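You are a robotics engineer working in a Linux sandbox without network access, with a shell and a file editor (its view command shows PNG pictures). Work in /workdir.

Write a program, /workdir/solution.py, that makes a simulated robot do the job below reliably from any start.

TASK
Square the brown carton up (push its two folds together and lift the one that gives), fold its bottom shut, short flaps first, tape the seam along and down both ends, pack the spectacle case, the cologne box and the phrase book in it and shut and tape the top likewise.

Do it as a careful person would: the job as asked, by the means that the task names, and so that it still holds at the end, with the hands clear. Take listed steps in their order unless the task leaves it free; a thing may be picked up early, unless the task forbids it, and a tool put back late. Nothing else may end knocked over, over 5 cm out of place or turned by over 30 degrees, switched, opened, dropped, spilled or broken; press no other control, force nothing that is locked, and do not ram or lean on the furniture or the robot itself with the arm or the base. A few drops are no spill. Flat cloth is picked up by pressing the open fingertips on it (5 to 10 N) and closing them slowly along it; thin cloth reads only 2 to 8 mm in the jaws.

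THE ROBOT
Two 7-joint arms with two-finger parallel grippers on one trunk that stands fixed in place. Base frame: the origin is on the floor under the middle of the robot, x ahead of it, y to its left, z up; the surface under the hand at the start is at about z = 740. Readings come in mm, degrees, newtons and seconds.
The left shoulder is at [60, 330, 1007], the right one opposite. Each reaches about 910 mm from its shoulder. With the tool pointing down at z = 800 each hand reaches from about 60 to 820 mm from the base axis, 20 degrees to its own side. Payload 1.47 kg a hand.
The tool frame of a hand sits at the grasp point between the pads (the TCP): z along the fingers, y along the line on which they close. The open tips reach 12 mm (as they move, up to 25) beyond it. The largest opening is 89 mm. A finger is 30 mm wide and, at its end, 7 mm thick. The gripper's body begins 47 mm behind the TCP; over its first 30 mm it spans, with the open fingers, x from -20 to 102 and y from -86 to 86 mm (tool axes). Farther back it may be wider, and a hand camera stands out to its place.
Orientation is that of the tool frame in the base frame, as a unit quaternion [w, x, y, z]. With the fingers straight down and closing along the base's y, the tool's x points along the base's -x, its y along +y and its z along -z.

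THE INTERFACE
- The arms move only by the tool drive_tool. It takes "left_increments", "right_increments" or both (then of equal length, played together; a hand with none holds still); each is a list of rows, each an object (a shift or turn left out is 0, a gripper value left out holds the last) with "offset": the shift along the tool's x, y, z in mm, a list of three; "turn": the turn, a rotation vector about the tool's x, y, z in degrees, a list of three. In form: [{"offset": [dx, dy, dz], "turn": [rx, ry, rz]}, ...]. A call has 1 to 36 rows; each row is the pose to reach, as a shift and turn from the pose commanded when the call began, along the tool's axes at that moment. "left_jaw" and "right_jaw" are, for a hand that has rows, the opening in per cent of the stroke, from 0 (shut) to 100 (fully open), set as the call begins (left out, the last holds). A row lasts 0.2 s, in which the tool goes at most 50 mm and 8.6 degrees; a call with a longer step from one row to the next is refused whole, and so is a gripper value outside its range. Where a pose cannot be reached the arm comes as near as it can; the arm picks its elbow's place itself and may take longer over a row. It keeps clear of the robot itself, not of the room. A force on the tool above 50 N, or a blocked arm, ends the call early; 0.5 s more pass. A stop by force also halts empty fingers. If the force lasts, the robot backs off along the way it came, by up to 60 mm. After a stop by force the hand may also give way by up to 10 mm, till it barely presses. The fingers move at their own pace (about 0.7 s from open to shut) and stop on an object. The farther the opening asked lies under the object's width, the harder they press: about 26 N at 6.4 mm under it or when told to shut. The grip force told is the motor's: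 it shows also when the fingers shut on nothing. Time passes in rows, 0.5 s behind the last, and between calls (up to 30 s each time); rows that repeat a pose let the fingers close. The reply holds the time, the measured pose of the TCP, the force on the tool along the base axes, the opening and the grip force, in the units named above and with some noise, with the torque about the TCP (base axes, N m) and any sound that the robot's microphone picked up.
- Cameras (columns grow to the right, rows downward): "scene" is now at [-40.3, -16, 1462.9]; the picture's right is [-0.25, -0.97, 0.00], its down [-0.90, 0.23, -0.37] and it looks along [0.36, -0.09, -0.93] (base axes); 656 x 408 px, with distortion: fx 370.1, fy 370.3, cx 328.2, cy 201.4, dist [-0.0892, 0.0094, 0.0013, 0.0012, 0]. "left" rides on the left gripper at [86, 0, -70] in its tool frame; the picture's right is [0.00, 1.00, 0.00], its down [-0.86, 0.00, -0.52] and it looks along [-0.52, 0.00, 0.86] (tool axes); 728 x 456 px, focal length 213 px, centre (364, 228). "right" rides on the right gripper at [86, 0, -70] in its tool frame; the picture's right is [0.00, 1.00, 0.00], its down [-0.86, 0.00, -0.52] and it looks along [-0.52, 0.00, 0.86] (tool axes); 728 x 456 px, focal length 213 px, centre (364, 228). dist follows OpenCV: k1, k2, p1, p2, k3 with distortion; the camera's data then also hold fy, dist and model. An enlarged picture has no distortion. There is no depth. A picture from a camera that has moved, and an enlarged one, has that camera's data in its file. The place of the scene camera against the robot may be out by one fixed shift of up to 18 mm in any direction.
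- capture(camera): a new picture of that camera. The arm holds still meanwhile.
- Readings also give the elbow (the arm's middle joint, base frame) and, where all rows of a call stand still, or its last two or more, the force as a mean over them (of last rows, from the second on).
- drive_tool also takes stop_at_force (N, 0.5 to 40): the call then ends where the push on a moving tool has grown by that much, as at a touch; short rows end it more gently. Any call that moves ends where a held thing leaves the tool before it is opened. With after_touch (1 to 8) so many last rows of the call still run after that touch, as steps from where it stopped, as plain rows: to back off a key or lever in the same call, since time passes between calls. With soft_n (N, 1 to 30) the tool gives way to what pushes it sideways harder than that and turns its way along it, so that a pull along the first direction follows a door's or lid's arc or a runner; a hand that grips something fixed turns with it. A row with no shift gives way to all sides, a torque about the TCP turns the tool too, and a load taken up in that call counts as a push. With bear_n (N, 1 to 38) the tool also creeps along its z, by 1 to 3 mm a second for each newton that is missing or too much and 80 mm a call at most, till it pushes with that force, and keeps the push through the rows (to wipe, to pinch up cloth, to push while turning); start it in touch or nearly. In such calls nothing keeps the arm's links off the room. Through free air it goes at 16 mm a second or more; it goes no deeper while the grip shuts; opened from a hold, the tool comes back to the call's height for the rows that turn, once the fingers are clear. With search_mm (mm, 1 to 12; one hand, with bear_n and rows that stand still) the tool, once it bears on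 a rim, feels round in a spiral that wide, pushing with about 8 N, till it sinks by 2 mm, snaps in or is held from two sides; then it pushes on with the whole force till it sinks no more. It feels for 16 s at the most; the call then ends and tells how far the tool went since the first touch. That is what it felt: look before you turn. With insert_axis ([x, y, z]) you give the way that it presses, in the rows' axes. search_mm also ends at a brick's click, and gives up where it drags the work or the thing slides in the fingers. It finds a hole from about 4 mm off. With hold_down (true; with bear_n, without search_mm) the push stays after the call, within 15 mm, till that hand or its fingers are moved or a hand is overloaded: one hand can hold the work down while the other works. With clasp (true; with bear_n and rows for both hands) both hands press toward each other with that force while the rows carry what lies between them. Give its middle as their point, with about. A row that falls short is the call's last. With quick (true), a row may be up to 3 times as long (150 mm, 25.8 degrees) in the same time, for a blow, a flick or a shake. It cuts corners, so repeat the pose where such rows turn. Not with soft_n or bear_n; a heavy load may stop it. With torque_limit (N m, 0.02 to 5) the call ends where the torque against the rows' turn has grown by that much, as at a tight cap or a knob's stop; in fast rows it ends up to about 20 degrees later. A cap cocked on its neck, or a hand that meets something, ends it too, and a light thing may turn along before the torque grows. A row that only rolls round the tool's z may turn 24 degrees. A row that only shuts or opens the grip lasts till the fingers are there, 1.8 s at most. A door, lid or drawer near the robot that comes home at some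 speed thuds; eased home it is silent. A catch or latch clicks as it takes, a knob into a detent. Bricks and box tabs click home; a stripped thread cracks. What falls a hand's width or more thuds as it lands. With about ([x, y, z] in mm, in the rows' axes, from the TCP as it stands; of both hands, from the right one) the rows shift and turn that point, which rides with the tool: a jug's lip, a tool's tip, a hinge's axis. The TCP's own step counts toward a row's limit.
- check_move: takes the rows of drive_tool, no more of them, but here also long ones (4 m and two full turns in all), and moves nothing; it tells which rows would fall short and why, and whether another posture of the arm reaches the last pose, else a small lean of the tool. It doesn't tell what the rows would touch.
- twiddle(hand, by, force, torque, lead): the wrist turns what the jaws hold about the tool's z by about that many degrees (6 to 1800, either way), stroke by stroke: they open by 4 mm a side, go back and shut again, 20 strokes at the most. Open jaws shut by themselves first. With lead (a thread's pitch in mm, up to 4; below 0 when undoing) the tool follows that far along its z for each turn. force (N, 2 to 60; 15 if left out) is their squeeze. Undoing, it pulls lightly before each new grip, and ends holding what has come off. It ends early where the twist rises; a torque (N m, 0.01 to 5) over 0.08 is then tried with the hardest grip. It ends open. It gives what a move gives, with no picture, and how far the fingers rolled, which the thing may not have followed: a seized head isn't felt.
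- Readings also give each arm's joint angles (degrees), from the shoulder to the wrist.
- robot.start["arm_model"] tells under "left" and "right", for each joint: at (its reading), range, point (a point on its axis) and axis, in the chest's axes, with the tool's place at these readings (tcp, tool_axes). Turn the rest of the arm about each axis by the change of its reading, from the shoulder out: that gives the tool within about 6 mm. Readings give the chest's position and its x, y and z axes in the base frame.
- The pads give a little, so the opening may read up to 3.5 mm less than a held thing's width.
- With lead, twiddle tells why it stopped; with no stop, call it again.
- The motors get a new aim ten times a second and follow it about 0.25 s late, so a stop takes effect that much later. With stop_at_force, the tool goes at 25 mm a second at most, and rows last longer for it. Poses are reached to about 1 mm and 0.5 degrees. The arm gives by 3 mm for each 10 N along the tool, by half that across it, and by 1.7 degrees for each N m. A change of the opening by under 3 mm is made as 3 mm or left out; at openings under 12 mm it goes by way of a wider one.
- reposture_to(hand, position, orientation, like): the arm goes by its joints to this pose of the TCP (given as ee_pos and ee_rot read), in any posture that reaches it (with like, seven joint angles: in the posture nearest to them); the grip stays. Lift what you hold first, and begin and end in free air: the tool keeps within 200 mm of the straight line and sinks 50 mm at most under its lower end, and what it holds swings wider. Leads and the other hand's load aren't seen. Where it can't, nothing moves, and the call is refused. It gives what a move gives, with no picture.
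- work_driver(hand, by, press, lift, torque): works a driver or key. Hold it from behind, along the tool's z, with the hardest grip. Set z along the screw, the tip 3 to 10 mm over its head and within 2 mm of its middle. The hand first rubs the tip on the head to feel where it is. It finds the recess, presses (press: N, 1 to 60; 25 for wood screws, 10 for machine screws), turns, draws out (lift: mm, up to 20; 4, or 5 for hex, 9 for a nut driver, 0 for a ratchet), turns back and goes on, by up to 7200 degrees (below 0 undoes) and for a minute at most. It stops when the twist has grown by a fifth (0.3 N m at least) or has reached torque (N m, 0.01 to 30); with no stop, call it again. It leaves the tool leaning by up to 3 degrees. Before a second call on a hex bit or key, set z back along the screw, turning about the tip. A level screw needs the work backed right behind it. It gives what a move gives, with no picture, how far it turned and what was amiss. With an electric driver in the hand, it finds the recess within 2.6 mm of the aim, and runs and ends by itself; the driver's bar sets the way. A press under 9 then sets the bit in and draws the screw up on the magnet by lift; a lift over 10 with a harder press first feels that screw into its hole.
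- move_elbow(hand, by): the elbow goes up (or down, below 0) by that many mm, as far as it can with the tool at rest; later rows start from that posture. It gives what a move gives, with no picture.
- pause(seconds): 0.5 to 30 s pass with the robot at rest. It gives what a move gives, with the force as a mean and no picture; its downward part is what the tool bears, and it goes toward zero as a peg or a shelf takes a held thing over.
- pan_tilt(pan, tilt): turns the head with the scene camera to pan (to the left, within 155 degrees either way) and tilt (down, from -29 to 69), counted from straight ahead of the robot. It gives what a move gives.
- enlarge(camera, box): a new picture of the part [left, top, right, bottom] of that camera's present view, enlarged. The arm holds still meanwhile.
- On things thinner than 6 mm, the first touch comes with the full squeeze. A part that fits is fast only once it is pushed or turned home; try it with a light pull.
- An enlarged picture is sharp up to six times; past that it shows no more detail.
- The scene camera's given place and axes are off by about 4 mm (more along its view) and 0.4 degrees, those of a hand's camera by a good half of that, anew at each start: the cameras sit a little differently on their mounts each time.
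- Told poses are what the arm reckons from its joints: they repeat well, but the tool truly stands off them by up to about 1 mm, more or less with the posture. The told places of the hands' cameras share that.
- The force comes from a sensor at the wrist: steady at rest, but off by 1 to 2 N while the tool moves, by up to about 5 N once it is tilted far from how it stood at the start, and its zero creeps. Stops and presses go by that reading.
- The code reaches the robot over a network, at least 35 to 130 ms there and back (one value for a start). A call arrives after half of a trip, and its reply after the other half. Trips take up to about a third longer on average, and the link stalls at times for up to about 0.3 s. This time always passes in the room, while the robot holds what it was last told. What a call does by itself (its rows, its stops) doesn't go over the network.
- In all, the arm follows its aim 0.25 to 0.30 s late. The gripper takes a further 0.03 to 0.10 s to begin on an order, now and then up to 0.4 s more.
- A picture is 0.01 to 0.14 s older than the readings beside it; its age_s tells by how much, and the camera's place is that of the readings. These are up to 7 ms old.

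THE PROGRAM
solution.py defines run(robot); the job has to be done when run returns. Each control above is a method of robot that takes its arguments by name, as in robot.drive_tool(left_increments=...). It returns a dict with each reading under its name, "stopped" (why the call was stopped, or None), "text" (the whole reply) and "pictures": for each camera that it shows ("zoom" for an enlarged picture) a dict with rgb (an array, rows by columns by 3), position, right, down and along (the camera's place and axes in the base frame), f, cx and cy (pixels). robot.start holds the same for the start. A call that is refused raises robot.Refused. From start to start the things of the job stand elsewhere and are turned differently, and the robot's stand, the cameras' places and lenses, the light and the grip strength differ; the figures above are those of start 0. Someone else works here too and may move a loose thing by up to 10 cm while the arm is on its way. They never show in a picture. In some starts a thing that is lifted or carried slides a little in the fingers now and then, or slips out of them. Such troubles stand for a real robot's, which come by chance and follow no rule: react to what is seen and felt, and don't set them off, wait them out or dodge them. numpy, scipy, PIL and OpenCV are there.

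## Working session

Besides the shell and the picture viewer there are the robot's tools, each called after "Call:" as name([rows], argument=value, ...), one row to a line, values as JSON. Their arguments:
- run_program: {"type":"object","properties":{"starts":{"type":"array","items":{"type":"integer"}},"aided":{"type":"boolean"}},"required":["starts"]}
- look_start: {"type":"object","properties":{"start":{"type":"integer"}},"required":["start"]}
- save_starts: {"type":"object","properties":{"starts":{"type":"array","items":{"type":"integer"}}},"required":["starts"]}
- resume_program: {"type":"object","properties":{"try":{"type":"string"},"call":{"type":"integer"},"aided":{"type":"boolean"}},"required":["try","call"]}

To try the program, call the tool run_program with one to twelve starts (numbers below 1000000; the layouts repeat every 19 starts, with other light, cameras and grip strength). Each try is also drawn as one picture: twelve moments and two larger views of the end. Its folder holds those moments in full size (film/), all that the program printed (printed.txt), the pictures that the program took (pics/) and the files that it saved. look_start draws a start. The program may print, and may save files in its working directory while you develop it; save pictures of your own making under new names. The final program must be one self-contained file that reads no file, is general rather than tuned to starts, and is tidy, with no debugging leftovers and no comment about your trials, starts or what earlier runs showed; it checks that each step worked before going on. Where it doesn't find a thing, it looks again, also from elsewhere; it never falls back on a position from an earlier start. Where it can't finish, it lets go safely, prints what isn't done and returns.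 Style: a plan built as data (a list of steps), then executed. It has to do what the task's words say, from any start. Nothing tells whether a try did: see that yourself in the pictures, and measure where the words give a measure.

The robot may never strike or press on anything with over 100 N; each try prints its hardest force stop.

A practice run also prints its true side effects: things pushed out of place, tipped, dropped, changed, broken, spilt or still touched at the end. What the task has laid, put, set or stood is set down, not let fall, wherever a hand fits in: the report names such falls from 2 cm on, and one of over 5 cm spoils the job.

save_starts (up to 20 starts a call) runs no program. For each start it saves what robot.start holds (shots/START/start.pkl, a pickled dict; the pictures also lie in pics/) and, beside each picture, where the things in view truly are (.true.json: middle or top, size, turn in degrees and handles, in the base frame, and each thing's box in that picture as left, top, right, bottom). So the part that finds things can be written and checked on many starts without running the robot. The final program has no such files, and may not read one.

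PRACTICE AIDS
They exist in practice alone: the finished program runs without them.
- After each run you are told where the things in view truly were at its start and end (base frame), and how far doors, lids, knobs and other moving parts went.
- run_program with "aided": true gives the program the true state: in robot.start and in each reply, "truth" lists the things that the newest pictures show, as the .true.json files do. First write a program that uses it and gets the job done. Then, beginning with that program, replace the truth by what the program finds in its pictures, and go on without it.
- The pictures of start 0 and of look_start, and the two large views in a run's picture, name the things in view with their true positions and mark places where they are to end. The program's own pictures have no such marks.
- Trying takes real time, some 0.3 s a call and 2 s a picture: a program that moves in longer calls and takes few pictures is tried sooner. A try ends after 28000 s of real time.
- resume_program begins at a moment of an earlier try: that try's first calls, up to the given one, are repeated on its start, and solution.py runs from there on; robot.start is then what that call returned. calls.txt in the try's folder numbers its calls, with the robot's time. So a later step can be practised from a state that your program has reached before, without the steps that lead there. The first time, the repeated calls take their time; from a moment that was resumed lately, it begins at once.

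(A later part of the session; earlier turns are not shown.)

Call:
run_program(starts=[126,127,128,129,130,131,132,133,134,135,136,137], aided=true)

```text
start 126: the program ran to its end; ended at 1028 s after 546 calls; force stops 0; side effects: none; picture: runs/072_start126/film.png
truly, at the start (base frame, mm): brown carton middle [496.0, -109.0, 742.0], turned -110.0 degrees; spectacle case middle [352.0, 152.0, 757.0], turned 177.0 degrees; brown carton inside top [456.0, -95.0, 813.0], turned -110.0 degrees; cologne box middle [543.0, 79.0, 758.0], turned -119.0 degrees; phrase book middle [685.0, 155.0, 753.0], turned 83.0 degrees; brown carton back wall middle [447.0, -241.0, 751.0], turned to 178.0 degrees (shut 90.0, open 0.0); brown carton front bottom flap middle [417.0, -80.0, 742.0], turned to 0.0 degrees (shut 90.0, open 0.0); brown carton back bottom flap middle [369.0, -212.0, 751.0], turned to 0.0 degrees (shut 90.0, open 0.0); brown carton left bottom flap middle [433.0, -49.0, 748.0], turned to 0.0 degrees (shut 90.0, open 0.0); brown carton left wall middle [508.0, -76.0, 748.0], turned to 2.0 degrees (shut 90.0, open 0.0); brown carton front top flap middle [574.0, -138.0, 742.0], turned to 0.0 degrees (shut 90.0, open 0.0); brown carton back top flap middle [526.0, -270.0, 751.0], turned to 0.0 degrees (shut 90.0, open 0.0); brown carton left top flap middle [583.0, -104.0, 748.0], turned to 0.0 degrees (shut 90.0, open 0.0); cover of the grey paperback book middle [780.0, 420.0, 1069.0], turned to -0.0 degrees (shut 0.0, open 180.0); front half of the grey paperback book middle [780.0, 420.0, 1064.0], turned to -0.0 degrees (shut 0.0, open 180.0); grey paperback book middle [780.0, 420.0, 1055.0], turned -84.0 degrees
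truly, at the end (base frame, mm): brown carton middle [463.0, -209.0, 790.0], turned -88.0 degrees; brown carton right top flap middle [392.0, -286.0, 834.0], turned to 90.0 degrees (shut 90.0, open 0.0); brown carton right wall middle [395.0, -321.0, 790.0], turned to 87.3 degrees (shut 90.0, open 0.0)
truly, parts that move: brown carton back wall turns from 90 (shut) to 0 (open) degrees: 178 at the start, 53.5 to 178 on the way, 92.7 at the end; brown carton front bottom flap turns from 90 (shut) to 0 (open) degrees: 0 at the start, 0 to 90.5 on the way, 90.1 at the end; brown carton back bottom flap turns from 90 (shut) to 0 (open) degrees: 0 at the start, 0 to 90.5 on the way, 90.1 at the end; brown carton left bottom flap turns from 90 (shut) to 0 (open) degrees: 0 at the start, 0 to 162.6 on the way, 89.8 at the end; brown carton left wall turns from 90 (shut) to 0 (open) degrees: 2 at the start, 2 to 126.5 on the way, 87.3 at the end; brown carton front top flap turns from 90 (shut) to 0 (open) degrees: 0 at the start, -86.8 to 90.3 on the way, 90.3 at the end; brown carton back top flap turns from 90 (shut) to 0 (open) degrees: 0 at the start, -85.8 to 90.3 on the way, 90.3 at the end; brown carton left top flap turns from 90 (shut) to 0 (open) degrees: 0 at the start, 0 to 102.7 on the way, 90 at the end

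start 127: the program ran to its end; ended at 985 s after 525 calls; force stops 0; side effects: none; picture: runs/072_start127/film.png
truly, at the start (base frame, mm): brown carton middle [514.0, -129.0, 742.0], turned -87.0 degrees; spectacle case middle [381.0, 82.0, 757.0], turned -142.0 degrees; brown carton inside top [472.0, -132.0, 813.0], turned -87.0 degrees; cologne box middle [624.0, 48.0, 758.0], turned 109.0 degrees; phrase book middle [637.0, 174.0, 753.0], turned -96.0 degrees; brown carton front bottom flap middle [430.0, -134.0, 742.0], turned to 0.0 degrees (shut 90.0, open 0.0); brown carton left bottom flap middle [432.0, -99.0, 748.0], turned to 0.0 degrees (shut 90.0, open 0.0); brown carton back bottom flap middle [439.0, -274.0, 751.0], turned to 0.0 degrees (shut 90.0, open 0.0); brown carton left wall middle [512.0, -94.0, 748.0], turned to 2.0 degrees (shut 90.0, open 0.0); brown carton back wall middle [522.0, -269.0, 751.0], turned to 178.0 degrees (shut 90.0, open 0.0); brown carton left top flap middle [592.0, -89.0, 748.0], turned to 0.0 degrees (shut 90.0, open 0.0); brown carton front top flap middle [598.0, -124.0, 742.0], turned to 0.0 degrees (shut 90.0, open 0.0); brown carton back top flap middle [606.0, -264.0, 751.0], turned to 0.0 degrees (shut 90.0, open 0.0); carton leaflet middle [767.0, -259.0, 873.0], turned -89.0 degrees; red tape gun middle [488.0, -467.0, 769.0], turned -6.0 degrees
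truly, at the end (base frame, mm): brown carton middle [464.0, -209.0, 790.0], turned -87.0 degrees; brown carton right top flap middle [394.0, -287.0, 834.0], turned to 90.0 degrees (shut 90.0, open 0.0); brown carton right wall middle [398.0, -322.0, 790.0], turned to 87.3 degrees (shut 90.0, open 0.0)
truly, parts that move: brown carton front bottom flap turns from 90 (shut) to 0 (open) degrees: 0 at the start, 0 to 90.5 on the way, 90.1 at the end; brown carton left bottom flap turns from 90 (shut) to 0 (open) degrees: 0 at the start, 0 to 162.4 on the way, 89.8 at the end; brown carton back bottom flap turns from 90 (shut) to 0 (open) degrees: 0 at the start, 0 to 90.5 on the way, 90.1 at the end; brown carton left wall turns from 90 (shut) to 0 (open) degrees: 2 at the start, 2 to 126.8 on the way, 87.3 at the end; brown carton back wall turns from 90 (shut) to 0 (open) degrees: 178 at the start, 53.2 to 178 on the way, 92.7 at the end; brown carton left top flap turns from 90 (shut) to 0 (open) degrees: 0 at the start, 0 to 102.6 on the way, 90 at the end; brown carton front top flap turns from 90 (shut) to 0 (open) degrees: 0 at the start, -86.5 to 90.3 on the way, 90.3 at the end; brown carton back top flap turns from 90 (shut) to 0 (open) degrees: 0 at the start, -86.3 to 90.3 on the way, 90.3 at the end

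start 128: the program ran to its end; ended at 1075 s after 555 calls; force stops 0; side effects: none; picture: runs/072_start128/film.png
truly, at the start (base frame, mm): spectacle case middle [321.0, 55.0, 757.0], turned 101.0 degrees; brown carton inside top [466.0, -217.0, 813.0], turned -99.0 degrees; cologne box middle [466.0, 5.0, 758.0], turned -130.0 degrees; phrase book middle [619.0, 68.0, 753.0], turned 26.0 degrees; brown carton back bottom flap middle [403.0, -348.0, 751.0], turned to 0.0 degrees (shut 90.0, open 0.0); brown carton front bottom flap middle [425.0, -210.0, 742.0], turned to 0.0 degrees (shut 90.0, open 0.0); brown carton left bottom flap middle [434.0, -176.0, 748.0], turned to 0.0 degrees (shut 90.0, open 0.0); brown carton back wall middle [485.0, -362.0, 751.0], turned to 178.0 degrees (shut 90.0, open 0.0); brown carton left wall middle [513.0, -189.0, 748.0], turned to 2.0 degrees (shut 90.0, open 0.0); brown carton back top flap middle [568.0, -375.0, 751.0], turned to 0.0 degrees (shut 90.0, open 0.0); brown carton front top flap middle [590.0, -237.0, 742.0], turned to 0.0 degrees (shut 90.0, open 0.0); brown carton left top flap middle [592.0, -201.0, 748.0], turned to 0.0 degrees (shut 90.0, open 0.0); red tape gun middle [473.0, -552.0, 769.0], turned 2.0 degrees
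truly, at the end (base frame, mm): brown carton middle [463.0, -220.0, 790.0], turned -89.0 degrees; brown carton right top flap middle [391.0, -296.0, 834.0], turned to 90.0 degrees (shut 90.0, open 0.0); brown carton right wall middle [393.0, -332.0, 790.0], turned to 87.4 degrees (shut 90.0, open 0.0); brown carton back top flap middle [355.0, -228.0, 838.0], turned to 90.3 degrees (shut 90.0, open 0.0)
truly, parts that move: brown carton back bottom flap turns from 90 (shut) to 0 (open) degrees: 0 at the start, 0 to 90.5 on the way, 90.1 at the end; brown carton front bottom flap turns from 90 (shut) to 0 (open) degrees: 0 at the start, 0 to 90.5 on the way, 90.1 at the end; brown carton left bottom flap turns from 90 (shut) to 0 (open) degrees: 0 at the start, 0 to 162.9 on the way, 89.8 at the end; brown carton back wall turns from 90 (shut) to 0 (open) degrees: 178 at the start, 53 to 178 on the way, 92.6 at the end; brown carton left wall turns from 90 (shut) to 0 (open) degrees: 2 at the start, 2 to 127 on the way, 87.4 at the end; brown carton back top flap turns from 90 (shut) to 0 (open) degrees: 0 at the start, -85.5 to 90.3 on the way, 90.3 at the end; brown carton front top flap turns from 90 (shut) to 0 (open) degrees: 0 at the start, -87.6 to 90.3 on the way, 90.3 at the end; brown carton left top flap turns from 90 (shut) to 0 (open) degrees: 0 at the start, 0 to 102.7 on the way, 90 at the end

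start 129: the program ran to its end; ended at 1038 s after 551 calls; force stops 0; side effects: none; picture: runs/072_start129/film.png
truly, at the start (base frame, mm): brown carton middle [554.0, -229.0, 742.0], turned -79.0 degrees; spectacle case middle [403.0, 137.0, 757.0], turned -162.0 degrees; brown carton inside top [513.0, -237.0, 813.0], turned -79.0 degrees; cologne box middle [417.0, -11.0, 758.0], turned -36.0 degrees; phrase book middle [560.0, -1.0, 753.0], turned -30.0 degrees; brown carton left bottom flap middle [469.0, -210.0, 748.0], turned to 0.0 degrees (shut 90.0, open 0.0); brown carton front bottom flap middle [472.0, -245.0, 742.0], turned to 0.0 degrees (shut 90.0, open 0.0); brown carton left wall middle [547.0, -195.0, 748.0], turned to 2.0 degrees (shut 90.0, open 0.0); brown carton back bottom flap middle [499.0, -383.0, 751.0], turned to 0.0 degrees (shut 90.0, open 0.0); brown carton back wall middle [581.0, -367.0, 751.0], turned to 178.0 degrees (shut 90.0, open 0.0); brown carton left top flap middle [626.0, -180.0, 748.0], turned to 0.0 degrees (shut 90.0, open 0.0); brown carton front top flap middle [637.0, -213.0, 742.0], turned to 0.0 degrees (shut 90.0, open 0.0); grey paperback book middle [830.0, 370.0, 1055.0], turned -84.0 degrees; front half of the grey paperback book middle [830.0, 370.0, 1064.0], turned to -0.0 degrees (shut 0.0, open 180.0); cover of the grey paperback book middle [830.0, 370.0, 1069.0], turned to -0.0 degrees (shut 0.0, open 180.0); brown carton back top flap middle [663.0, -351.0, 751.0], turned to 0.0 degrees (shut 90.0, open 0.0)
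truly, at the end (base frame, mm): brown carton middle [474.0, -234.0, 790.0], turned -87.0 degrees; brown carton right top flap middle [404.0, -312.0, 834.0], turned to 90.0 degrees (shut 90.0, open 0.0); brown carton right wall middle [408.0, -348.0, 790.0], turned to 87.3 degrees (shut 90.0, open 0.0); brown carton back top flap middle [366.0, -246.0, 838.0], turned to 90.3 degrees (shut 90.0, open 0.0)
truly, parts that move: brown carton left bottom flap turns from 90 (shut) to 0 (open) degrees: 0 at the start, 0 to 162.8 on the way, 89.8 at the end; brown carton front bottom flap turns from 90 (shut) to 0 (open) degrees: 0 at the start, 0 to 90.5 on the way, 90.1 at the end; brown carton left wall turns from 90 (shut) to 0 (open) degrees: 2 at the start, 2 to 127.2 on the way, 87.3 at the end; brown carton back bottom flap turns from 90 (shut) to 0 (open) degrees: 0 at the start, 0 to 90.5 on the way, 90.1 at the end; brown carton back wall turns from 90 (shut) to 0 (open) degrees: 178 at the start, 52.8 to 178 on the way, 92.7 at the end; brown carton left top flap turns from 90 (shut) to 0 (open) degrees: 0 at the start, 0 to 102.6 on the way, 90 at the end; brown carton front top flap turns from 90 (shut) to 0 (open) degrees: 0 at the start, -86.7 to 90.3 on the way, 90.3 at the end; front half of the grey paperback book turns from 0 (shut) to 180 (open) degrees: -0 at the start, -0 to -0 on the way, -0 at the end

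start 130: the program ran to its end; ended at 1077 s after 570 calls; force stops 0; side effects: none; picture: runs/072_start130/film.png
truly, at the start (base frame, mm): brown carton middle [481.0, -174.0, 742.0], turned -102.0 degrees; spectacle case middle [335.0, 131.0, 757.0], turned 141.0 degrees; brown carton inside top [440.0, -165.0, 813.0], turned -102.0 degrees; cologne box middle [535.0, 173.0, 758.0], turned 83.0 degrees; phrase book middle [505.0, 34.0, 753.0], turned 139.0 degrees; brown carton back bottom flap middle [369.0, -293.0, 751.0], turned to 0.0 degrees (shut 90.0, open 0.0); brown carton back wall middle [451.0, -311.0, 751.0], turned to 178.0 degrees (shut 90.0, open 0.0); brown carton back top flap middle [533.0, -329.0, 751.0], turned to 0.0 degrees (shut 90.0, open 0.0); brown carton front bottom flap middle [399.0, -157.0, 742.0], turned to 0.0 degrees (shut 90.0, open 0.0); brown carton left bottom flap middle [410.0, -123.0, 748.0], turned to 0.0 degrees (shut 90.0, open 0.0); brown carton left wall middle [488.0, -140.0, 748.0], turned to 2.0 degrees (shut 90.0, open 0.0); brown carton front top flap middle [563.0, -192.0, 742.0], turned to 0.0 degrees (shut 90.0, open 0.0); brown carton left top flap middle [567.0, -157.0, 748.0], turned to 0.0 degrees (shut 90.0, open 0.0); red tape gun middle [483.0, -514.0, 769.0], turned -8.0 degrees; grey paperback book middle [730.0, 370.0, 1055.0], turned -84.0 degrees; front half of the grey paperback book middle [730.0, 370.0, 1064.0], turned to -0.0 degrees (shut 0.0, open 180.0)
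truly, at the end (base frame, mm): brown carton middle [469.0, -208.0, 790.0], turned -87.0 degrees; brown carton right top flap middle [400.0, -286.0, 834.0], turned to 90.0 degrees (shut 90.0, open 0.0); brown carton right wall middle [403.0, -321.0, 790.0], turned to 87.3 degrees (shut 90.0, open 0.0)
truly, parts that move: brown carton back bottom flap turns from 90 (shut) to 0 (open) degrees: 0 at the start, -1.4 to 90.4 on the way, 90.1 at the end; brown carton back wall turns from 90 (shut) to 0 (open) degrees: 178 at the start, 53.2 to 178 on the way, 92.7 at the end; brown carton back top flap turns from 90 (shut) to 0 (open) degrees: 0 at the start, -87 to 90.3 on the way, 90.3 at the end; brown carton front bottom flap turns from 90 (shut) to 0 (open) degrees: 0 at the start, -0.4 to 90.5 on the way, 90.1 at the end; brown carton left bottom flap turns from 90 (shut) to 0 (open) degrees: 0 at the start, 0 to 164.5 on the way, 89.8 at the end; brown carton left wall turns from 90 (shut) to 0 (open) degrees: 2 at the start, 2 to 126.8 on the way, 87.3 at the end; brown carton front top flap turns from 90 (shut) to 0 (open) degrees: 0 at the start, -85.8 to 90.3 on the way, 90.3 at the end; brown carton left top flap turns from 90 (shut) to 0 (open) degrees: 0 at the start, 0 to 102.7 on the way, 90 at the end

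start 131: the program ran to its end; ended at 1174 s after 602 calls; force stops 0; side effects: none; picture: runs/072_start131/film.png
truly, at the start (base frame, mm): brown carton middle [526.0, -129.0, 742.0], turned -109.0 degrees; spectacle case middle [420.0, 186.0, 757.0], turned -179.0 degrees; brown carton inside top [486.0, -115.0, 813.0], turned -109.0 degrees; cologne box middle [443.0, 87.0, 758.0], turned -58.0 degrees; phrase book middle [656.0, 189.0, 753.0], turned 139.0 degrees; brown carton back bottom flap middle [402.0, -234.0, 751.0], turned to 0.0 degrees (shut 90.0, open 0.0); brown carton front bottom flap middle [447.0, -102.0, 742.0], turned to 0.0 degrees (shut 90.0, open 0.0); brown carton left bottom flap middle [462.0, -70.0, 748.0], turned to 0.0 degrees (shut 90.0, open 0.0); brown carton back wall middle [481.0, -261.0, 751.0], turned to 178.0 degrees (shut 90.0, open 0.0); brown carton left wall middle [538.0, -95.0, 748.0], turned to 2.0 degrees (shut 90.0, open 0.0); brown carton back top flap middle [561.0, -288.0, 751.0], turned to 0.0 degrees (shut 90.0, open 0.0); brown carton front top flap middle [606.0, -156.0, 742.0], turned to 0.0 degrees (shut 90.0, open 0.0); brown carton left top flap middle [613.0, -121.0, 748.0], turned to 0.0 degrees (shut 90.0, open 0.0); carton leaflet middle [797.0, -156.0, 873.0], turned -100.0 degrees
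truly, at the end (base frame, mm): brown carton middle [470.0, -206.0, 790.0], turned -88.0 degrees; brown carton right top flap middle [400.0, -284.0, 834.0], turned to 90.0 degrees (shut 90.0, open 0.0); brown carton right wall middle [403.0, -319.0, 790.0], turned to 87.3 degrees (shut 90.0, open 0.0)
truly, parts that move: brown carton back bottom flap turns from 90 (shut) to 0 (open) degrees: 0 at the start, 0 to 90.6 on the way, 90.1 at the end; brown carton front bottom flap turns from 90 (shut) to 0 (open) degrees: 0 at the start, 0 to 90.5 on the way, 90 at the end; brown carton left bottom flap turns from 90 (shut) to 0 (open) degrees: 0 at the start, 0 to 162.4 on the way, 89.8 at the end; brown carton back wall turns from 90 (shut) to 0 (open) degrees: 178 at the start, 53.1 to 178 on the way, 92.7 at the end; brown carton left wall turns from 90 (shut) to 0 (open) degrees: 2 at the start, 2 to 126.9 on the way, 87.3 at the end; brown carton back top flap turns from 90 (shut) to 0 (open) degrees: 0 at the start, -85.4 to 90.3 on the way, 90.3 at the end; brown carton front top flap turns from 90 (shut) to 0 (open) degrees: 0 at the start, -87.3 to 90.3 on the way, 90.3 at the end; brown carton left top flap turns from 90 (shut) to 0 (open) degrees: 0 at the start, -1.2 to 102.6 on the way, 90 at the end

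start 132: the program ran to its end; ended at 1192 s after 643 calls; force stops 0; side effects: none; picture: runs/072_start132/film.png
truly, at the start (base frame, mm): brown carton middle [339.0, -163.0, 742.0], turned -81.0 degrees; spectacle case middle [340.0, 138.0, 757.0], turned 8.0 degrees; brown carton inside top [297.0, -169.0, 813.0], turned -81.0 degrees; cologne box middle [351.0, 33.0, 758.0], turned -78.0 degrees; phrase book middle [655.0, 81.0, 753.0], turned 138.0 degrees; brown carton back top flap middle [443.0, -288.0, 751.0], turned to 0.0 degrees (shut 90.0, open 0.0); carton leaflet middle [650.0, -222.0, 873.0], turned -100.0 degrees; brown carton back wall middle [360.0, -301.0, 751.0], turned to 178.0 degrees (shut 90.0, open 0.0); brown carton front top flap middle [421.0, -150.0, 742.0], turned to 0.0 degrees (shut 90.0, open 0.0); brown carton back bottom flap middle [277.0, -314.0, 751.0], turned to 0.0 degrees (shut 90.0, open 0.0); brown carton left top flap middle [412.0, -116.0, 748.0], turned to 0.0 degrees (shut 90.0, open 0.0); brown carton left wall middle [333.0, -128.0, 748.0], turned to 2.0 degrees (shut 90.0, open 0.0); brown carton front bottom flap middle [256.0, -176.0, 742.0], turned to 0.0 degrees (shut 90.0, open 0.0); brown carton left bottom flap middle [254.0, -140.0, 748.0], turned to 0.0 degrees (shut 90.0, open 0.0); grey paperback book middle [730.0, 370.0, 1055.0], turned -84.0 degrees; front half of the grey paperback book middle [730.0, 370.0, 1064.0], turned to -0.0 degrees (shut 0.0, open 180.0)
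truly, at the end (base frame, mm): brown carton middle [461.0, -211.0, 790.0], turned -88.0 degrees; brown carton right top flap middle [391.0, -287.0, 834.0], turned to 90.0 degrees (shut 90.0, open 0.0); brown carton right wall middle [393.0, -323.0, 790.0], turned to 87.6 degrees (shut 90.0, open 0.0); brown carton back top flap middle [354.0, -220.0, 838.0], turned to 90.3 degrees (shut 90.0, open 0.0)
truly, parts that move: brown carton back top flap turns from 90 (shut) to 0 (open) degrees: 0 at the start, -86.3 to 90.3 on the way, 90.3 at the end; brown carton back wall turns from 90 (shut) to 0 (open) degrees: 178 at the start, 53.3 to 178 on the way, 92.4 at the end; brown carton front top flap turns from 90 (shut) to 0 (open) degrees: 0 at the start, -86.9 to 90.3 on the way, 90.3 at the end; brown carton back bottom flap turns from 90 (shut) to 0 (open) degrees: 0 at the start, -1.5 to 90.6 on the way, 90.1 at the end; brown carton left top flap turns from 90 (shut) to 0 (open) degrees: 0 at the start, 0 to 102.6 on the way, 90 at the end; brown carton left wall turns from 90 (shut) to 0 (open) degrees: 2 at the start, 2 to 126.7 on the way, 87.6 at the end; brown carton front bottom flap turns from 90 (shut) to 0 (open) degrees: 0 at the start, -1.5 to 90.6 on the way, 90.1 at the end; brown carton left bottom flap turns from 90 (shut) to 0 (open) degrees: 0 at the start, 0 to 162.6 on the way, 89.8 at the end

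start 133: the program ran to its end; ended at 1058 s after 565 calls; force stops 0; side effects: none; picture: runs/072_start133/film.png
truly, at the start (base frame, mm): brown carton middle [457.0, -149.0, 742.0], turned -78.0 degrees; spectacle case middle [381.0, 153.0, 757.0], turned 11.0 degrees; brown carton inside top [416.0, -158.0, 813.0], turned -78.0 degrees; cologne box middle [289.0, 31.0, 758.0], turned 62.0 degrees; phrase book middle [539.0, 101.0, 753.0], turned 25.0 degrees; brown carton back wall middle [485.0, -286.0, 751.0], turned to 178.0 degrees (shut 90.0, open 0.0); brown carton back bottom flap middle [403.0, -303.0, 751.0], turned to 0.0 degrees (shut 90.0, open 0.0); brown carton back top flap middle [568.0, -269.0, 751.0], turned to 0.0 degrees (shut 90.0, open 0.0); brown carton front bottom flap middle [375.0, -166.0, 742.0], turned to 0.0 degrees (shut 90.0, open 0.0); brown carton left wall middle [450.0, -115.0, 748.0], turned to 2.0 degrees (shut 90.0, open 0.0); brown carton left bottom flap middle [372.0, -131.0, 748.0], turned to 0.0 degrees (shut 90.0, open 0.0); brown carton front top flap middle [539.0, -132.0, 742.0], turned to 0.0 degrees (shut 90.0, open 0.0); brown carton left top flap middle [528.0, -99.0, 748.0], turned to 0.0 degrees (shut 90.0, open 0.0); carton leaflet middle [762.0, -163.0, 873.0], turned -89.0 degrees; red tape gun middle [462.0, -555.0, 769.0], turned -14.0 degrees
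truly, at the end (base frame, mm): brown carton middle [464.0, -208.0, 790.0], turned -88.0 degrees; brown carton right top flap middle [394.0, -285.0, 834.0], turned to 90.0 degrees (shut 90.0, open 0.0); brown carton right wall middle [396.0, -321.0, 790.0], turned to 87.3 degrees (shut 90.0, open 0.0); red tape gun middle [462.0, -557.0, 769.0], turned -14.0 degrees
truly, parts that move: brown carton back wall turns from 90 (shut) to 0 (open) degrees: 178 at the start, 52.8 to 178 on the way, 92.7 at the end; brown carton back bottom flap turns from 90 (shut) to 0 (open) degrees: 0 at the start, 0 to 90.5 on the way, 90.1 at the end; brown carton back top flap turns from 90 (shut) to 0 (open) degrees: 0 at the start, -85.7 to 90.3 on the way, 90.3 at the end; brown carton front bottom flap turns from 90 (shut) to 0 (open) degrees: 0 at the start, 0 to 90.5 on the way, 90.1 at the end; brown carton left wall turns from 90 (shut) to 0 (open) degrees: 2 at the start, 2 to 127.2 on the way, 87.3 at the end; brown carton left bottom flap turns from 90 (shut) to 0 (open) degrees: 0 at the start, 0 to 162.5 on the way, 89.8 at the end; brown carton front top flap turns from 90 (shut) to 0 (open) degrees: 0 at the start, -87.2 to 90.3 on the way, 90.3 at the end; brown carton left top flap turns from 90 (shut) to 0 (open) degrees: 0 at the start, 0 to 102.6 on the way, 90 at the end

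start 134: the program ran to its end; ended at 1058 s after 562 calls; force stops 1, the hardest at 50 N; side effects: none; picture: runs/072_start134/film.png
truly, at the start (base frame, mm): brown carton middle [390.0, -40.0, 742.0], turned -90.0 degrees; spectacle case middle [370.0, 235.0, 757.0], turned -2.0 degrees; brown carton inside top [348.0, -40.0, 813.0], turned -90.0 degrees; cologne box middle [584.0, 142.0, 758.0], turned -100.0 degrees; phrase book middle [579.0, 252.0, 753.0], turned -113.0 degrees; brown carton back wall middle [390.0, -180.0, 751.0], turned to 178.0 degrees (shut 90.0, open 0.0); brown carton left wall middle [390.0, -5.0, 748.0], turned to 2.0 degrees (shut 90.0, open 0.0); brown carton back bottom flap middle [306.0, -180.0, 751.0], turned to 0.0 degrees (shut 90.0, open 0.0); brown carton front bottom flap middle [306.0, -40.0, 742.0], turned to 0.0 degrees (shut 90.0, open 0.0); brown carton left bottom flap middle [310.0, -5.0, 748.0], turned to 0.0 degrees (shut 90.0, open 0.0); brown carton back top flap middle [474.0, -180.0, 751.0], turned to 0.0 degrees (shut 90.0, open 0.0); brown carton front top flap middle [474.0, -40.0, 742.0], turned to 0.0 degrees (shut 90.0, open 0.0); brown carton left top flap middle [470.0, -5.0, 748.0], turned to 0.0 degrees (shut 90.0, open 0.0); grey paperback book middle [730.0, 470.0, 1055.0], turned -84.0 degrees; carton leaflet middle [759.0, -110.0, 873.0], turned -90.0 degrees
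truly, at the end (base frame, mm): brown carton middle [458.0, -198.0, 790.0], turned -88.0 degrees; brown carton right top flap middle [387.0, -275.0, 834.0], turned to 90.0 degrees (shut 90.0, open 0.0); brown carton right wall middle [390.0, -311.0, 790.0], turned to 87.3 degrees (shut 90.0, open 0.0)
truly, parts that move: brown carton back wall turns from 90 (shut) to 0 (open) degrees: 178 at the start, 53 to 178 on the way, 92.7 at the end; brown carton left wall turns from 90 (shut) to 0 (open) degrees: 2 at the start, 2 to 127 on the way, 87.3 at the end; brown carton back bottom flap turns from 90 (shut) to 0 (open) degrees: 0 at the start, -0.7 to 90.6 on the way, 90.1 at the end; brown carton front bottom flap turns from 90 (shut) to 0 (open) degrees: 0 at the start, -0.4 to 90.5 on the way, 90.1 at the end; brown carton left bottom flap turns from 90 (shut) to 0 (open) degrees: 0 at the start, 0 to 162.4 on the way, 89.8 at the end; brown carton back top flap turns from 90 (shut) to 0 (open) degrees: 0 at the start, -85.6 to 90.3 on the way, 90.3 at the end; brown carton front top flap turns from 90 (shut) to 0 (open) degrees: 0 at the start, -87 to 90.3 on the way, 90.3 at the end; brown carton left top flap turns from 90 (shut) to 0 (open) degrees: 0 at the start, 0 to 102.6 on the way, 90 at the end

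start 135: the program ran to its end; ended at 1177 s after 620 calls; force stops 0; side effects: none; picture: runs/072_start135/film.png
truly, at the start (base frame, mm): brown carton middle [458.0, -249.0, 742.0], turned -92.0 degrees; spectacle case middle [412.0, 34.0, 757.0], turned -180.0 degrees; brown carton inside top [416.0, -247.0, 813.0], turned -92.0 degrees; cologne box middle [402.0, -61.0, 758.0], turned -86.0 degrees; phrase book middle [602.0, 9.0, 753.0], turned 153.0 degrees; brown carton back wall middle [452.0, -388.0, 751.0], turned to 178.0 degrees (shut 90.0, open 0.0); brown carton back bottom flap middle [368.0, -385.0, 751.0], turned to 0.0 degrees (shut 90.0, open 0.0); brown carton back top flap middle [536.0, -392.0, 751.0], turned to 0.0 degrees (shut 90.0, open 0.0); brown carton left wall middle [459.0, -213.0, 748.0], turned to 2.0 degrees (shut 90.0, open 0.0); brown carton front bottom flap middle [374.0, -245.0, 742.0], turned to 0.0 degrees (shut 90.0, open 0.0); brown carton left bottom flap middle [379.0, -210.0, 748.0], turned to 0.0 degrees (shut 90.0, open 0.0); brown carton front top flap middle [541.0, -252.0, 742.0], turned to 0.0 degrees (shut 90.0, open 0.0); brown carton left top flap middle [539.0, -217.0, 748.0], turned to 0.0 degrees (shut 90.0, open 0.0); red tape gun middle [587.0, -620.0, 769.0], turned -5.0 degrees; cover of the grey paperback book middle [780.0, 270.0, 1069.0], turned to -0.0 degrees (shut 0.0, open 180.0); front half of the grey paperback book middle [780.0, 270.0, 1064.0], turned to -0.0 degrees (shut 0.0, open 180.0)
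truly, at the end (base frame, mm): brown carton middle [462.0, -238.0, 790.0], turned -89.0 degrees; brown carton right top flap middle [390.0, -314.0, 834.0], turned to 90.0 degrees (shut 90.0, open 0.0); brown carton right wall middle [392.0, -350.0, 790.0], turned to 87.3 degrees (shut 90.0, open 0.0); brown carton back top flap middle [354.0, -247.0, 838.0], turned to 90.3 degrees (shut 90.0, open 0.0)
truly, parts that move: brown carton back wall turns from 90 (shut) to 0 (open) degrees: 178 at the start, 52.9 to 178 on the way, 92.7 at the end; brown carton back bottom flap turns from 90 (shut) to 0 (open) degrees: 0 at the start, 0 to 90.5 on the way, 90.1 at the end; brown carton back top flap turns from 90 (shut) to 0 (open) degrees: 0 at the start, -85.5 to 90.3 on the way, 90.3 at the end; brown carton left wall turns from 90 (shut) to 0 (open) degrees: 2 at the start, 2 to 127.1 on the way, 87.3 at the end; brown carton front bottom flap turns from 90 (shut) to 0 (open) degrees: 0 at the start, 0 to 90.5 on the way, 90.1 at the end; brown carton left bottom flap turns from 90 (shut) to 0 (open) degrees: 0 at the start, 0 to 162.4 on the way, 89.8 at the end; brown carton front top flap turns from 90 (shut) to 0 (open) degrees: 0 at the start, -87.2 to 90.3 on the way, 90.3 at the end; brown carton left top flap turns from 90 (shut) to 0 (open) degrees: 0 at the start, 0 to 102.6 on the way, 90 at the end

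start 136: the program ran to its end; ended at 1012 s after 546 calls; force stops 0; side effects: none; picture: runs/072_start136/film.png
truly, at the start (base frame, mm): brown carton middle [379.0, -158.0, 742.0], turned -102.0 degrees; spectacle case middle [364.0, 185.0, 757.0], turned -34.0 degrees; brown carton inside top [337.0, -150.0, 813.0], turned -102.0 degrees; cologne box middle [506.0, 60.0, 758.0], turned -98.0 degrees; phrase book middle [618.0, 166.0, 753.0], turned 23.0 degrees; brown carton back wall middle [351.0, -295.0, 751.0], turned to 178.0 degrees (shut 90.0, open 0.0); brown carton back top flap middle [433.0, -312.0, 751.0], turned to 0.0 degrees (shut 90.0, open 0.0); brown carton back bottom flap middle [269.0, -279.0, 751.0], turned to 0.0 degrees (shut 90.0, open 0.0); brown carton front top flap middle [461.0, -175.0, 742.0], turned to 0.0 degrees (shut 90.0, open 0.0); brown carton left wall middle [386.0, -124.0, 748.0], turned to 2.0 degrees (shut 90.0, open 0.0); brown carton left top flap middle [464.0, -140.0, 748.0], turned to 0.0 degrees (shut 90.0, open 0.0); brown carton front bottom flap middle [296.0, -142.0, 742.0], turned to 0.0 degrees (shut 90.0, open 0.0); brown carton left bottom flap middle [307.0, -108.0, 748.0], turned to 0.0 degrees (shut 90.0, open 0.0); grey paperback book middle [780.0, 420.0, 1055.0], turned -84.0 degrees; red tape gun middle [445.0, -539.0, 769.0], turned 15.0 degrees; carton leaflet middle [765.0, -123.0, 873.0], turned -85.0 degrees
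truly, at the end (base frame, mm): brown carton middle [468.0, -208.0, 790.0], turned -86.0 degrees; brown carton right top flap middle [400.0, -287.0, 834.0], turned to 90.0 degrees (shut 90.0, open 0.0); red tape gun middle [446.0, -537.0, 769.0], turned 16.0 degrees; brown carton right wall middle [404.0, -322.0, 790.0], turned to 87.3 degrees (shut 90.0, open 0.0)
truly, parts that move: brown carton back wall turns from 90 (shut) to 0 (open) degrees: 178 at the start, 53.3 to 178 on the way, 92.7 at the end; brown carton back top flap turns from 90 (shut) to 0 (open) degrees: 0 at the start, -86 to 90.3 on the way, 90.3 at the end; brown carton back bottom flap turns from 90 (shut) to 0 (open) degrees: 0 at the start, 0 to 90.5 on the way, 90.1 at the end; brown carton front top flap turns from 90 (shut) to 0 (open) degrees: 0 at the start, -86 to 90.3 on the way, 90.3 at the end; brown carton left wall turns from 90 (shut) to 0 (open) degrees: 2 at the start, 2 to 126.7 on the way, 87.3 at the end; brown carton left top flap turns from 90 (shut) to 0 (open) degrees: 0 at the start, 0 to 102.7 on the way, 90 at the end; brown carton front bottom flap turns from 90 (shut) to 0 (open) degrees: 0 at the start, 0 to 90.5 on the way, 90.1 at the end; brown carton left bottom flap turns from 90 (shut) to 0 (open) degrees: 0 at the start, 0 to 162.5 on the way, 89.8 at the end

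start 137: the program ran to its end; ended at 1095 s after 587 calls; force stops 0; side effects: none; picture: runs/072_start137/film.png
truly, at the start (base frame, mm): brown carton middle [440.0, -253.0, 742.0], turned -77.0 degrees; spectacle case middle [382.0, 56.0, 757.0], turned 19.0 degrees; brown carton inside top [399.0, -262.0, 813.0], turned -77.0 degrees; cologne box middle [426.0, -73.0, 758.0], turned 81.0 degrees; phrase book middle [561.0, -3.0, 753.0], turned 91.0 degrees; brown carton back wall middle [472.0, -389.0, 751.0], turned to 178.0 degrees (shut 90.0, open 0.0); brown carton back bottom flap middle [391.0, -408.0, 751.0], turned to 0.0 degrees (shut 90.0, open 0.0); brown carton back top flap middle [554.0, -369.0, 751.0], turned to 0.0 degrees (shut 90.0, open 0.0); red tape gun middle [481.0, -596.0, 769.0], turned 34.0 degrees; brown carton front bottom flap middle [358.0, -272.0, 742.0], turned to 0.0 degrees (shut 90.0, open 0.0); brown carton front top flap middle [521.0, -233.0, 742.0], turned to 0.0 degrees (shut 90.0, open 0.0); brown carton left wall middle [431.0, -218.0, 748.0], turned to 2.0 degrees (shut 90.0, open 0.0); brown carton left bottom flap middle [354.0, -237.0, 748.0], turned to 0.0 degrees (shut 90.0, open 0.0); brown carton left top flap middle [509.0, -200.0, 748.0], turned to 0.0 degrees (shut 90.0, open 0.0); carton leaflet middle [775.0, -338.0, 873.0], turned -89.0 degrees; grey paperback book middle [730.0, 270.0, 1055.0], turned -84.0 degrees
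truly, at the end (base frame, mm): brown carton middle [450.0, -256.0, 790.0], turned -88.0 degrees; brown carton right top flap middle [381.0, -333.0, 834.0], turned to 90.0 degrees (shut 90.0, open 0.0); brown carton right wall middle [383.0, -368.0, 790.0], turned to 88.0 degrees (shut 90.0, open 0.0); brown carton back top flap middle [343.0, -266.0, 838.0], turned to 90.3 degrees (shut 90.0, open 0.0); brown carton back wall middle [307.0, -267.0, 790.0], turned to 92.0 degrees (shut 90.0, open 0.0); brown carton front top flap middle [415.0, -258.0, 838.0], turned to 90.3 degrees (shut 90.0, open 0.0)
truly, parts that move: brown carton back wall turns from 90 (shut) to 0 (open) degrees: 178 at the start, 52.5 to 178 on the way, 92 at the end; brown carton back bottom flap turns from 90 (shut) to 0 (open) degrees: 0 at the start, 0 to 90.6 on the way, 90.1 at the end; brown carton back top flap turns from 90 (shut) to 0 (open) degrees: 0 at the start, -85 to 90.3 on the way, 90.3 at the end; brown carton front bottom flap turns from 90 (shut) to 0 (open) degrees: 0 at the start, 0 to 90.5 on the way, 90.1 at the end; brown carton front top flap turns from 90 (shut) to 0 (open) degrees: 0 at the start, -87.5 to 90.3 on the way, 90.3 at the end; brown carton left wall turns from 90 (shut) to 0 (open) degrees: 2 at the start, 2 to 127.5 on the way, 88 at the end; brown carton left bottom flap turns from 90 (shut) to 0 (open) degrees: 0 at the start, 0 to 162.3 on the way, 89.8 at the end; brown carton left top flap turns from 90 (shut) to 0 (open) degrees: 0 at the start, -0.3 to 102.6 on the way, 90 at the end
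```

```bash
cd /workdir; dev/m 72 n=16
```

```text
##### 072_start126 step 15 rr|r|||r|rrrrrrr|r|rrr|s rr|r|||r|rrrrrrr|r|rrsr|s

##### 072_start127 step 15 rr|r|||r|rrrrrrr|r|rr|s rr|r|||r|rrrrrrr|r|rr|s

##### 072_start128 step 15 rrr|r|||r|rrrrrrr|r|rrr|s rrr|r|||r|rrrrrrr|r|rr|s
 [4] lift 1
 [11] at pack:1524 take:1399 move:404 play:362 check_load:392 call 376
 [11] Could not pack the phrase book: the phrase book slipped out of the fingers.
##### 072_start129 step 15 rr|r|||r|rrrrrrr|r|rr|s rr|r|||r|rrrrrrr|r|rrr|s
 [4] inhand tape gun [-0.5 -0.7 8.8] -9.8 misfit 0.04 true centre [ 32. -17.2 55.4]
 [4] inhand tape gun [ 1.5 -0.9 9. ] -10.9 misfit 0.03 true centre [ 31.9 -17.7 55.5]
 [7] see open [lr] at [ 391.6 -238.3] 2.2 bend 1 misfit 0.08 moved 2 err [-2.4 1.7] 3.2
 [9] inhand spectacle case [-8.6 -0.7 13.4] -3.1 misfit 0.04 true centre [16.8 -0.3 25.8]
 [13] inhand tape gun [ 2. -1.1 5.1] -5.3 misfit 0.03 true centre [ 36.8 -17.5 48.3]
##### 072_start130 step 15 rr|r|||r|rrrrrrr|r|rr|s rrr|r|||r|rrrrrrr|r|rr|s
 [9] inhand spectacle case [71.6 3.6 5.6] 0.8 misfit 0.02 true centre [95.7 4.3 26.4]
 [9] at pack:1524 take:1397 call 331
 [9] Could not pack the spectacle case: the spectacle case is not well in the fingers.
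 [9] see spectacle case [s] at [409.7 72.4] -38.4 bend 0 misfit 0.04 moved 90 err [15.7 -6.6] 1.6
 [10] inhand cologne box [-2.8 1.3 -2.5] 1.2 misfit 1.00 true centre [-17.2 0.7 16.2]
##### 072_start131 step 15 rrr|r|||r|rrrrrrr|r|rr|s rr|r|||r|rrrrrrr|r|rrr|s
 [10] inhand cologne box [-7.1 -2.1 10.8] -2.5 misfit 0.19 true centre [-19.1 0.3 16.8]
 [10] seated at 124.2635
 [10] at pack:1527 require:36 call 362
 [10] Could not pack the cologne box: the cologne box does not go in.
 [10] inhand cologne box [-2.5 -2. 7.5] -8.5 misfit 0.14 true centre [-19.6 -0.2 15.7]
##### 072_start132 step 15 rrr|r|||r|rrrrrrr|r|rrr|s rrr|r|||r|rrrrrrr|r|rrr|s
 [4] inhand tape gun [-0.9 0.7 3.9] -5.8 misfit 0.04 true centre [ 33.3 -17. 48.7]
 [4] inhand tape gun [0.2 0.5 4.2] -6.1 misfit 0.03 true centre [ 34.1 -18.5 49.4]
 [11] pack fault 253.3
 [11] inhand phrase book [-19. 89.8 7.6] 180.0 misfit 0.03 true centre [ 1.1 87.2 16. ]
 [11] at pack:1524 take:1397 call 416
 [11] Could not pack the phrase book: the phrase book is not well in the fingers.
 [11] see phrase book [s] at [662.6 65.4] 48.8 bend 0 misfit 0.02 moved 113 err [22.6 -6.6] 0.8
 [11] see flared [s] at [ 412.6 -229.1] -0.5 bend -2 misfit 0.07 moved 36
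 [11] pack fault 6626.
 [11] inhand phrase book [-5.9 1.9 1.3] 1.8 misfit 1.00 true centre [-18.1 -0.8 15.3]
##### 072_start133 step 15 rrr|r|||r|rrrrrrr|r|rr|s rr|r|||r|rrrrrrr|r|rr|s
 [9] at pack:1524 take:1392 feel_way:408 require:36 call 329
 [9] Could not pack the spectacle case: something is in the way.
 [9] see spectacle case [s] at [316.9 163. ] 11.1 bend -0 misfit 0.03 moved 71 err [14.9 -0. ] 0.1
##### 072_start134 step 15 rr|r|||r|rrrrrrr|r|rr|s rr|r|||r|rrrrrrr|r|rrr|s
 [10] inhand cologne box [-2. -2.1 5.9] -0.6 misfit 0.24 true centre [-13.9 0.1 16.6]
 [11] 368 >> stopped in row 5 (left hand): limit at 50 N 
 [11] at pack:1524 take:1388 enter:1043 move:404 play:369 call 368
 [11] Could not pack the phrase book: stopped in row 5 (left hand): limit at 50 N 
 [11] at pack:1524 take:1392 feel_way:408 require:36 call 386
 [11] Could not pack the phrase book: something is in the way.
 [11] see phrase book [s] at [635.3 202.8] -21.5 bend 0 misfit 0.02 moved 73 err [9.3 9.8] 1.5
##### 072_start135 step 15 rrr|r|||r|rrrrrrr|r|rr|s rrr|r|||r|rrrrrrr|r|rrr|s
 [10] pack fault 5.512
 [10] inhand cologne box [ 32.7 0. -130.2] -18.9 misfit 1.00 true centre [-50.6 -86. 16.1]
 [10] at pack:1524 take:1397 call 378
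 [10] Could not pack the cologne box: the cologne box is not well in the fingers.
 [10] see cologne box [s] at [447.2 102.4] 6.9 bend -0 misfit 0.02 moved 101 err [ 9.2 13.4] 0.9
 [10] inhand cologne box [-4. 0.9 5.2] -0.7 misfit 0.22 true centre [-20. -0.1 15.7]
 [13] at lay_strip:1442 enter:1042 begin:497 withdraw:443 move:404 play:362 check_load:392 call 
 [13] Could not tape the top: the tape gun slipped out of the fingers.
 [13] see overturned tape gun [s] at [ 746.2 -591.8] 16.1 bend -0 misfit 0.16 moved 92
 [13] tape left [-2 1 3 -2 0 5 4 -5 2]
##### 072_start136 step 15 rrr|r|||r|rrrrrrr|r|rr|s rr|r|||r|rrrrrr|r|rrr|s

##### 072_start137 step 15 rr|r|||r|rrrrrrr|r|rr|s rr|r|||r|rrrrrrr|r|rr|s
 [0] see tape gun [s] at [229.3 68.6] -173.1 bend 6 misfit 0.36 moved 371
 [10] pack fault 49.71
 [10] inhand cologne box [-4.5 -1.5 8.6] -0.4 misfit 0.18 true centre [-17.3 0.4 16.3]
```

```bash
cd /workdir; awk '/^== 11/,/^== 12/' runs/072_start134/log.txt | cut -c1-170; cat runs/072_start134/state11.json; echo; grep -n "^36[5-9]" runs/072_start134/calls.txt; cat runs/072_start134/printed.txt; head -c 600 runs/072_start134/calls.txt
```

```text
== 11 pack the phrase book call 359 t 669
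pack fault 0.11287295174549225
   361 r q [-53 -38   1 123   1  95 -52] fault 0.08
   365 l q [ 16   7 -11  81   1  91 -16] fault 0.11
   368 >> stopped in row 5 (left hand): the force on the tool passed its limit at 50 N (the readings are from after the stop); the commanded pose is now the measured one
   at ['pack:1524', 'take:1388', 'enter:1043', 'move:404', 'play:369'] call 368
Could not pack the phrase book: stopped in row 5 (left hand): the force on the tool passed its limit at 50 N (the readings are from after the stop); the commanded pose is
   370 l q [-32 -39 -11 123  -7  95 -41] fault 0.09
   see flared [s] at [ 385.5 -199.1] 2.1 bend -0 misfit 0.05 moved 7
   see tape gun [s] at [ 619.5 -484.6] 11.4 bend 0 misfit 0.02 moved 17
   see phrase book [s] at [587.3 262. ] -21.4 bend 0 misfit 0.02 moved 0 err [ 8.3 10. ] 1.6
area 0.0
pack fault 0.11282605736830066
   379 l q [ 11   7  -5  81   0  91 -15] fault 0.11
   see phrase book [l] at [580.6 251.5] -23.2 bend 0 misfit 0.03 moved 12 err [ 1.6 -0.5] -0.2
   at ['pack:1524', 'take:1392', 'feel_way:408', 'require:36'] call 386
Could not pack the phrase book: something is in the way.
   388 l q [-32 -39 -11 123  -7  95 -41] fault 0.10
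   see flared [s] at [ 385.5 -199.1] 2.0 bend -1 misfit 0.05 moved 0
   see tape gun [s] at [ 619.5 -484.5] 11.4 bend 0 misfit 0.02 moved 0
   see phrase book [s] at [635.3 202.8] -21.5 bend 0 misfit 0.02 moved 73 err [9.3 9.8] 1.5
area 0.0
pack fault 0.4031554148658121
   397 l q [-123  -56   72   62   64  118  140] fault 0.40
   see phrase book [l] at [625.6 194.1] -22.7 bend -0 misfit 0.03 moved 13 err [-0.4  1.1] 0.3
   inhand phrase book [-2.3  0.1  1.5] 0.6 misfit 0.06 true centre [-20.4   0.4  15.7]
   see flared [l] at [ 377.6 -202.1] 1.6 bend 0 misfit 0.05 moved 8 err [-1.9 -2.1] -0.4
   inhand phrase book [-1.3  0.7  0.8] 0.3 misfit 0.04 true centre [-19.7   0.8  15.2]
seated at -0.24914785311705145
area 0.810141167891973
   peek  wall 87 87 B 90 90 90 90 T 0 0 -43 -42 [451, -194, 790] -88 90
== 12 fold the top shut call 420 t 777
{"n": 359, "shape": "flared", "things": {"tape gun": [609.9390628305172, -470.0295745871039, 10.626691091838385], "phrase book": [587.2696123217386, 262.1832594558255, -21.778620247956102]}, "places": {}, "room": [204.4354532533797, 334.69626184397237, 660.4354532533797, 146.0], "carton": [378.9111147448904, -196.03682822809242, 2.2970881915219805]}
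365:365 681.9 s reposture_to
366:366 682.0 s check_move
367:367 683.6 s drive_tool
368:368 685.1 s drive_tool
369:369 691.7 s drive_tool
1 2.8 s drive_tool
2 5.8 s reposture_to
3 5.9 s check_move
4 6.7 s drive_tool
5 7.5 s drive_tool
6 11.1 s reposture_to
7 11.1 s check_move
8 11.9 s drive_tool
9 12.7 s drive_tool
10 14.2 s pan_tilt
11 14.2 s capture
12 16.3 s pan_tilt
13 16.3 s capture
14 16.4 s capture
15 19.6 s reposture_to
16 22.2 s reposture_to
17 22.3 s check_move
18 23.9 s drive_tool
19 26.3 s drive_tool
20 26.4 s capture
21 26.5 s capture
22 28.1 s drive_tool
23 29.2 s pause
24 34.9 s drive_tool
25 36.3 s drive_tool
26 37.7 s drive_tool
27 39.1 s drive_tool
28 40.5 s drive_tool
29 41.9 s drive_tool
30 43.3 s drive_tool
```

```bash
cd /workdir; awk '/^== 10/,/^== 11/' runs/072_start131/log.txt | cut -c1-170; cat runs/072_start131/state10.json
```

```text
== 10 pack the cologne box call 340 t 664
pack fault 0.04984924508406782
   342 l q [-31 -39 -11 123  -7  95 -41] fault 0.09
   346 r q [-13 -16  -4 106  -1  89 -49] fault 0.05
   see cologne box [r] at [442.3  89.1] 32.3 bend 0 misfit 0.09 moved 11 err [-0.7  2.1] 0.3
   inhand cologne box [-7.1 -2.1 10.8] -2.5 misfit 0.19 true centre [-19.1   0.3  16.8]
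   see flared [r] at [ 391.9 -207.4] 1.7 bend -6 misfit 0.03 moved 2 err [0.9 3.1] -0.3
   inhand cologne box [-5.4 -3.5  8.3] -2.3 misfit 0.14 true centre [-18.9  -0.2  16.7]
seated at 124.26358990822291
   at ['pack:1527', 'require:36'] call 362
Could not pack the cologne box: the cologne box does not go in.
   364 r q [ -7 -12  -8  89  -1 103 -49] fault 0.07
   inhand cologne box [-2.5 -2.   7.5] -8.5 misfit 0.14 true centre [-19.6  -0.2  15.7]
seated at 5.0087956719730755
   375 r q [-42 -38  -5 123  -3  95 -46] fault 0.05
   see flared [s] at [ 397.7 -220.2] 1.6 bend 1 misfit 0.03 moved 14
   see tape gun [s] at [ 682.6 -625.1] -14.2 bend -0 misfit 0.02 moved 17
   see cologne box [s] at [447.8  84.7] 31.8 bend -0 misfit 0.02 moved 7 err [ 8.8 -2.3] -1.2
   see phrase book [s] at [663.8 187.9] 48.2 bend 0 misfit 0.02 moved 0 err [ 7.8 -1.1] -0.8
   see flared [s] at [ 398.6 -220.1] 1.7 bend -1 misfit 0.03 moved 14
   see flared [s] at [ 397.1 -220.7] 2.0 bend -1 misfit 0.03 moved 14
   see flared [s] at [ 398.2 -219.9] 1.5 bend -0 misfit 0.03 moved 14
   387 l q [ 43  -7   3 106 -24  61  54] fault 0.14
   see flared [l] at [ 383.5 -213.7] 2.3 bend -5 misfit 0.04 moved 11 err [-7.5 -3.2] 0.3
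   392 r q [-28 -30   4 128  16  54 -30] fault 0.06
   see flared [r] at [ 391.2 -205.5] 0.7 bend -2 misfit 0.06 moved 2 err [0.2 5. ] -1.3
area 0.0
pack fault 0.048150884803418934
   400 r q [-36 -39  -8 123  -5  95 -43] fault 0.06
   404 l q [38 -5 -2 95  0 89 67] fault 0.05
   see cologne box [l] at [437.2  86.2] 32.0 bend -0 misfit 0.07 moved 11 err [-1.8 -0.8] -1.0
   inhand cologne box [-1.3  0.8  3.8] -2.9 misfit 0.10 true centre [-15.7   0.4  16.3]
   see flared [l] at [ 389.1 -208.4] 1.7 bend -6 misfit 0.04 moved 15 err [-1.9  2.1] -0.3
   see flared [l] at [ 389.9 -207.2] 1.4 bend -5 misfit 0.03 moved 2 err [-1.1  3.3] -0.6
   inhand cologne box [-1.1  1.2  4. ] -3.9 misfit 0.11 true centre [-15.5  -0.   16.1]
seated at -0.4684266361045957
area 1.488202681379543
   peek  wall 87 87 B 90 90 90 90 T -1 0 -43 -42 [463, -205, 790] -88 90
== 11 pack the phrase book call 429 t 826
{"n": 340, "shape": "flared", "things": {"tape gun": [672.4346567936223, -611.1563376779632, -14.016133033180163], "cologne box": [452.23749465913346, 83.97942383168191, 32.49774065587059], "phrase book": [663.7837985105415, 187.94224457045823, 48.16757940137293]}, "places": {}, "room": [306.25937784426253, 271.5780625014412, 672.2593778442625, 47.0], "carton": [389.675358720919, -207.4848697309038, 1.6794817999371028]}
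```

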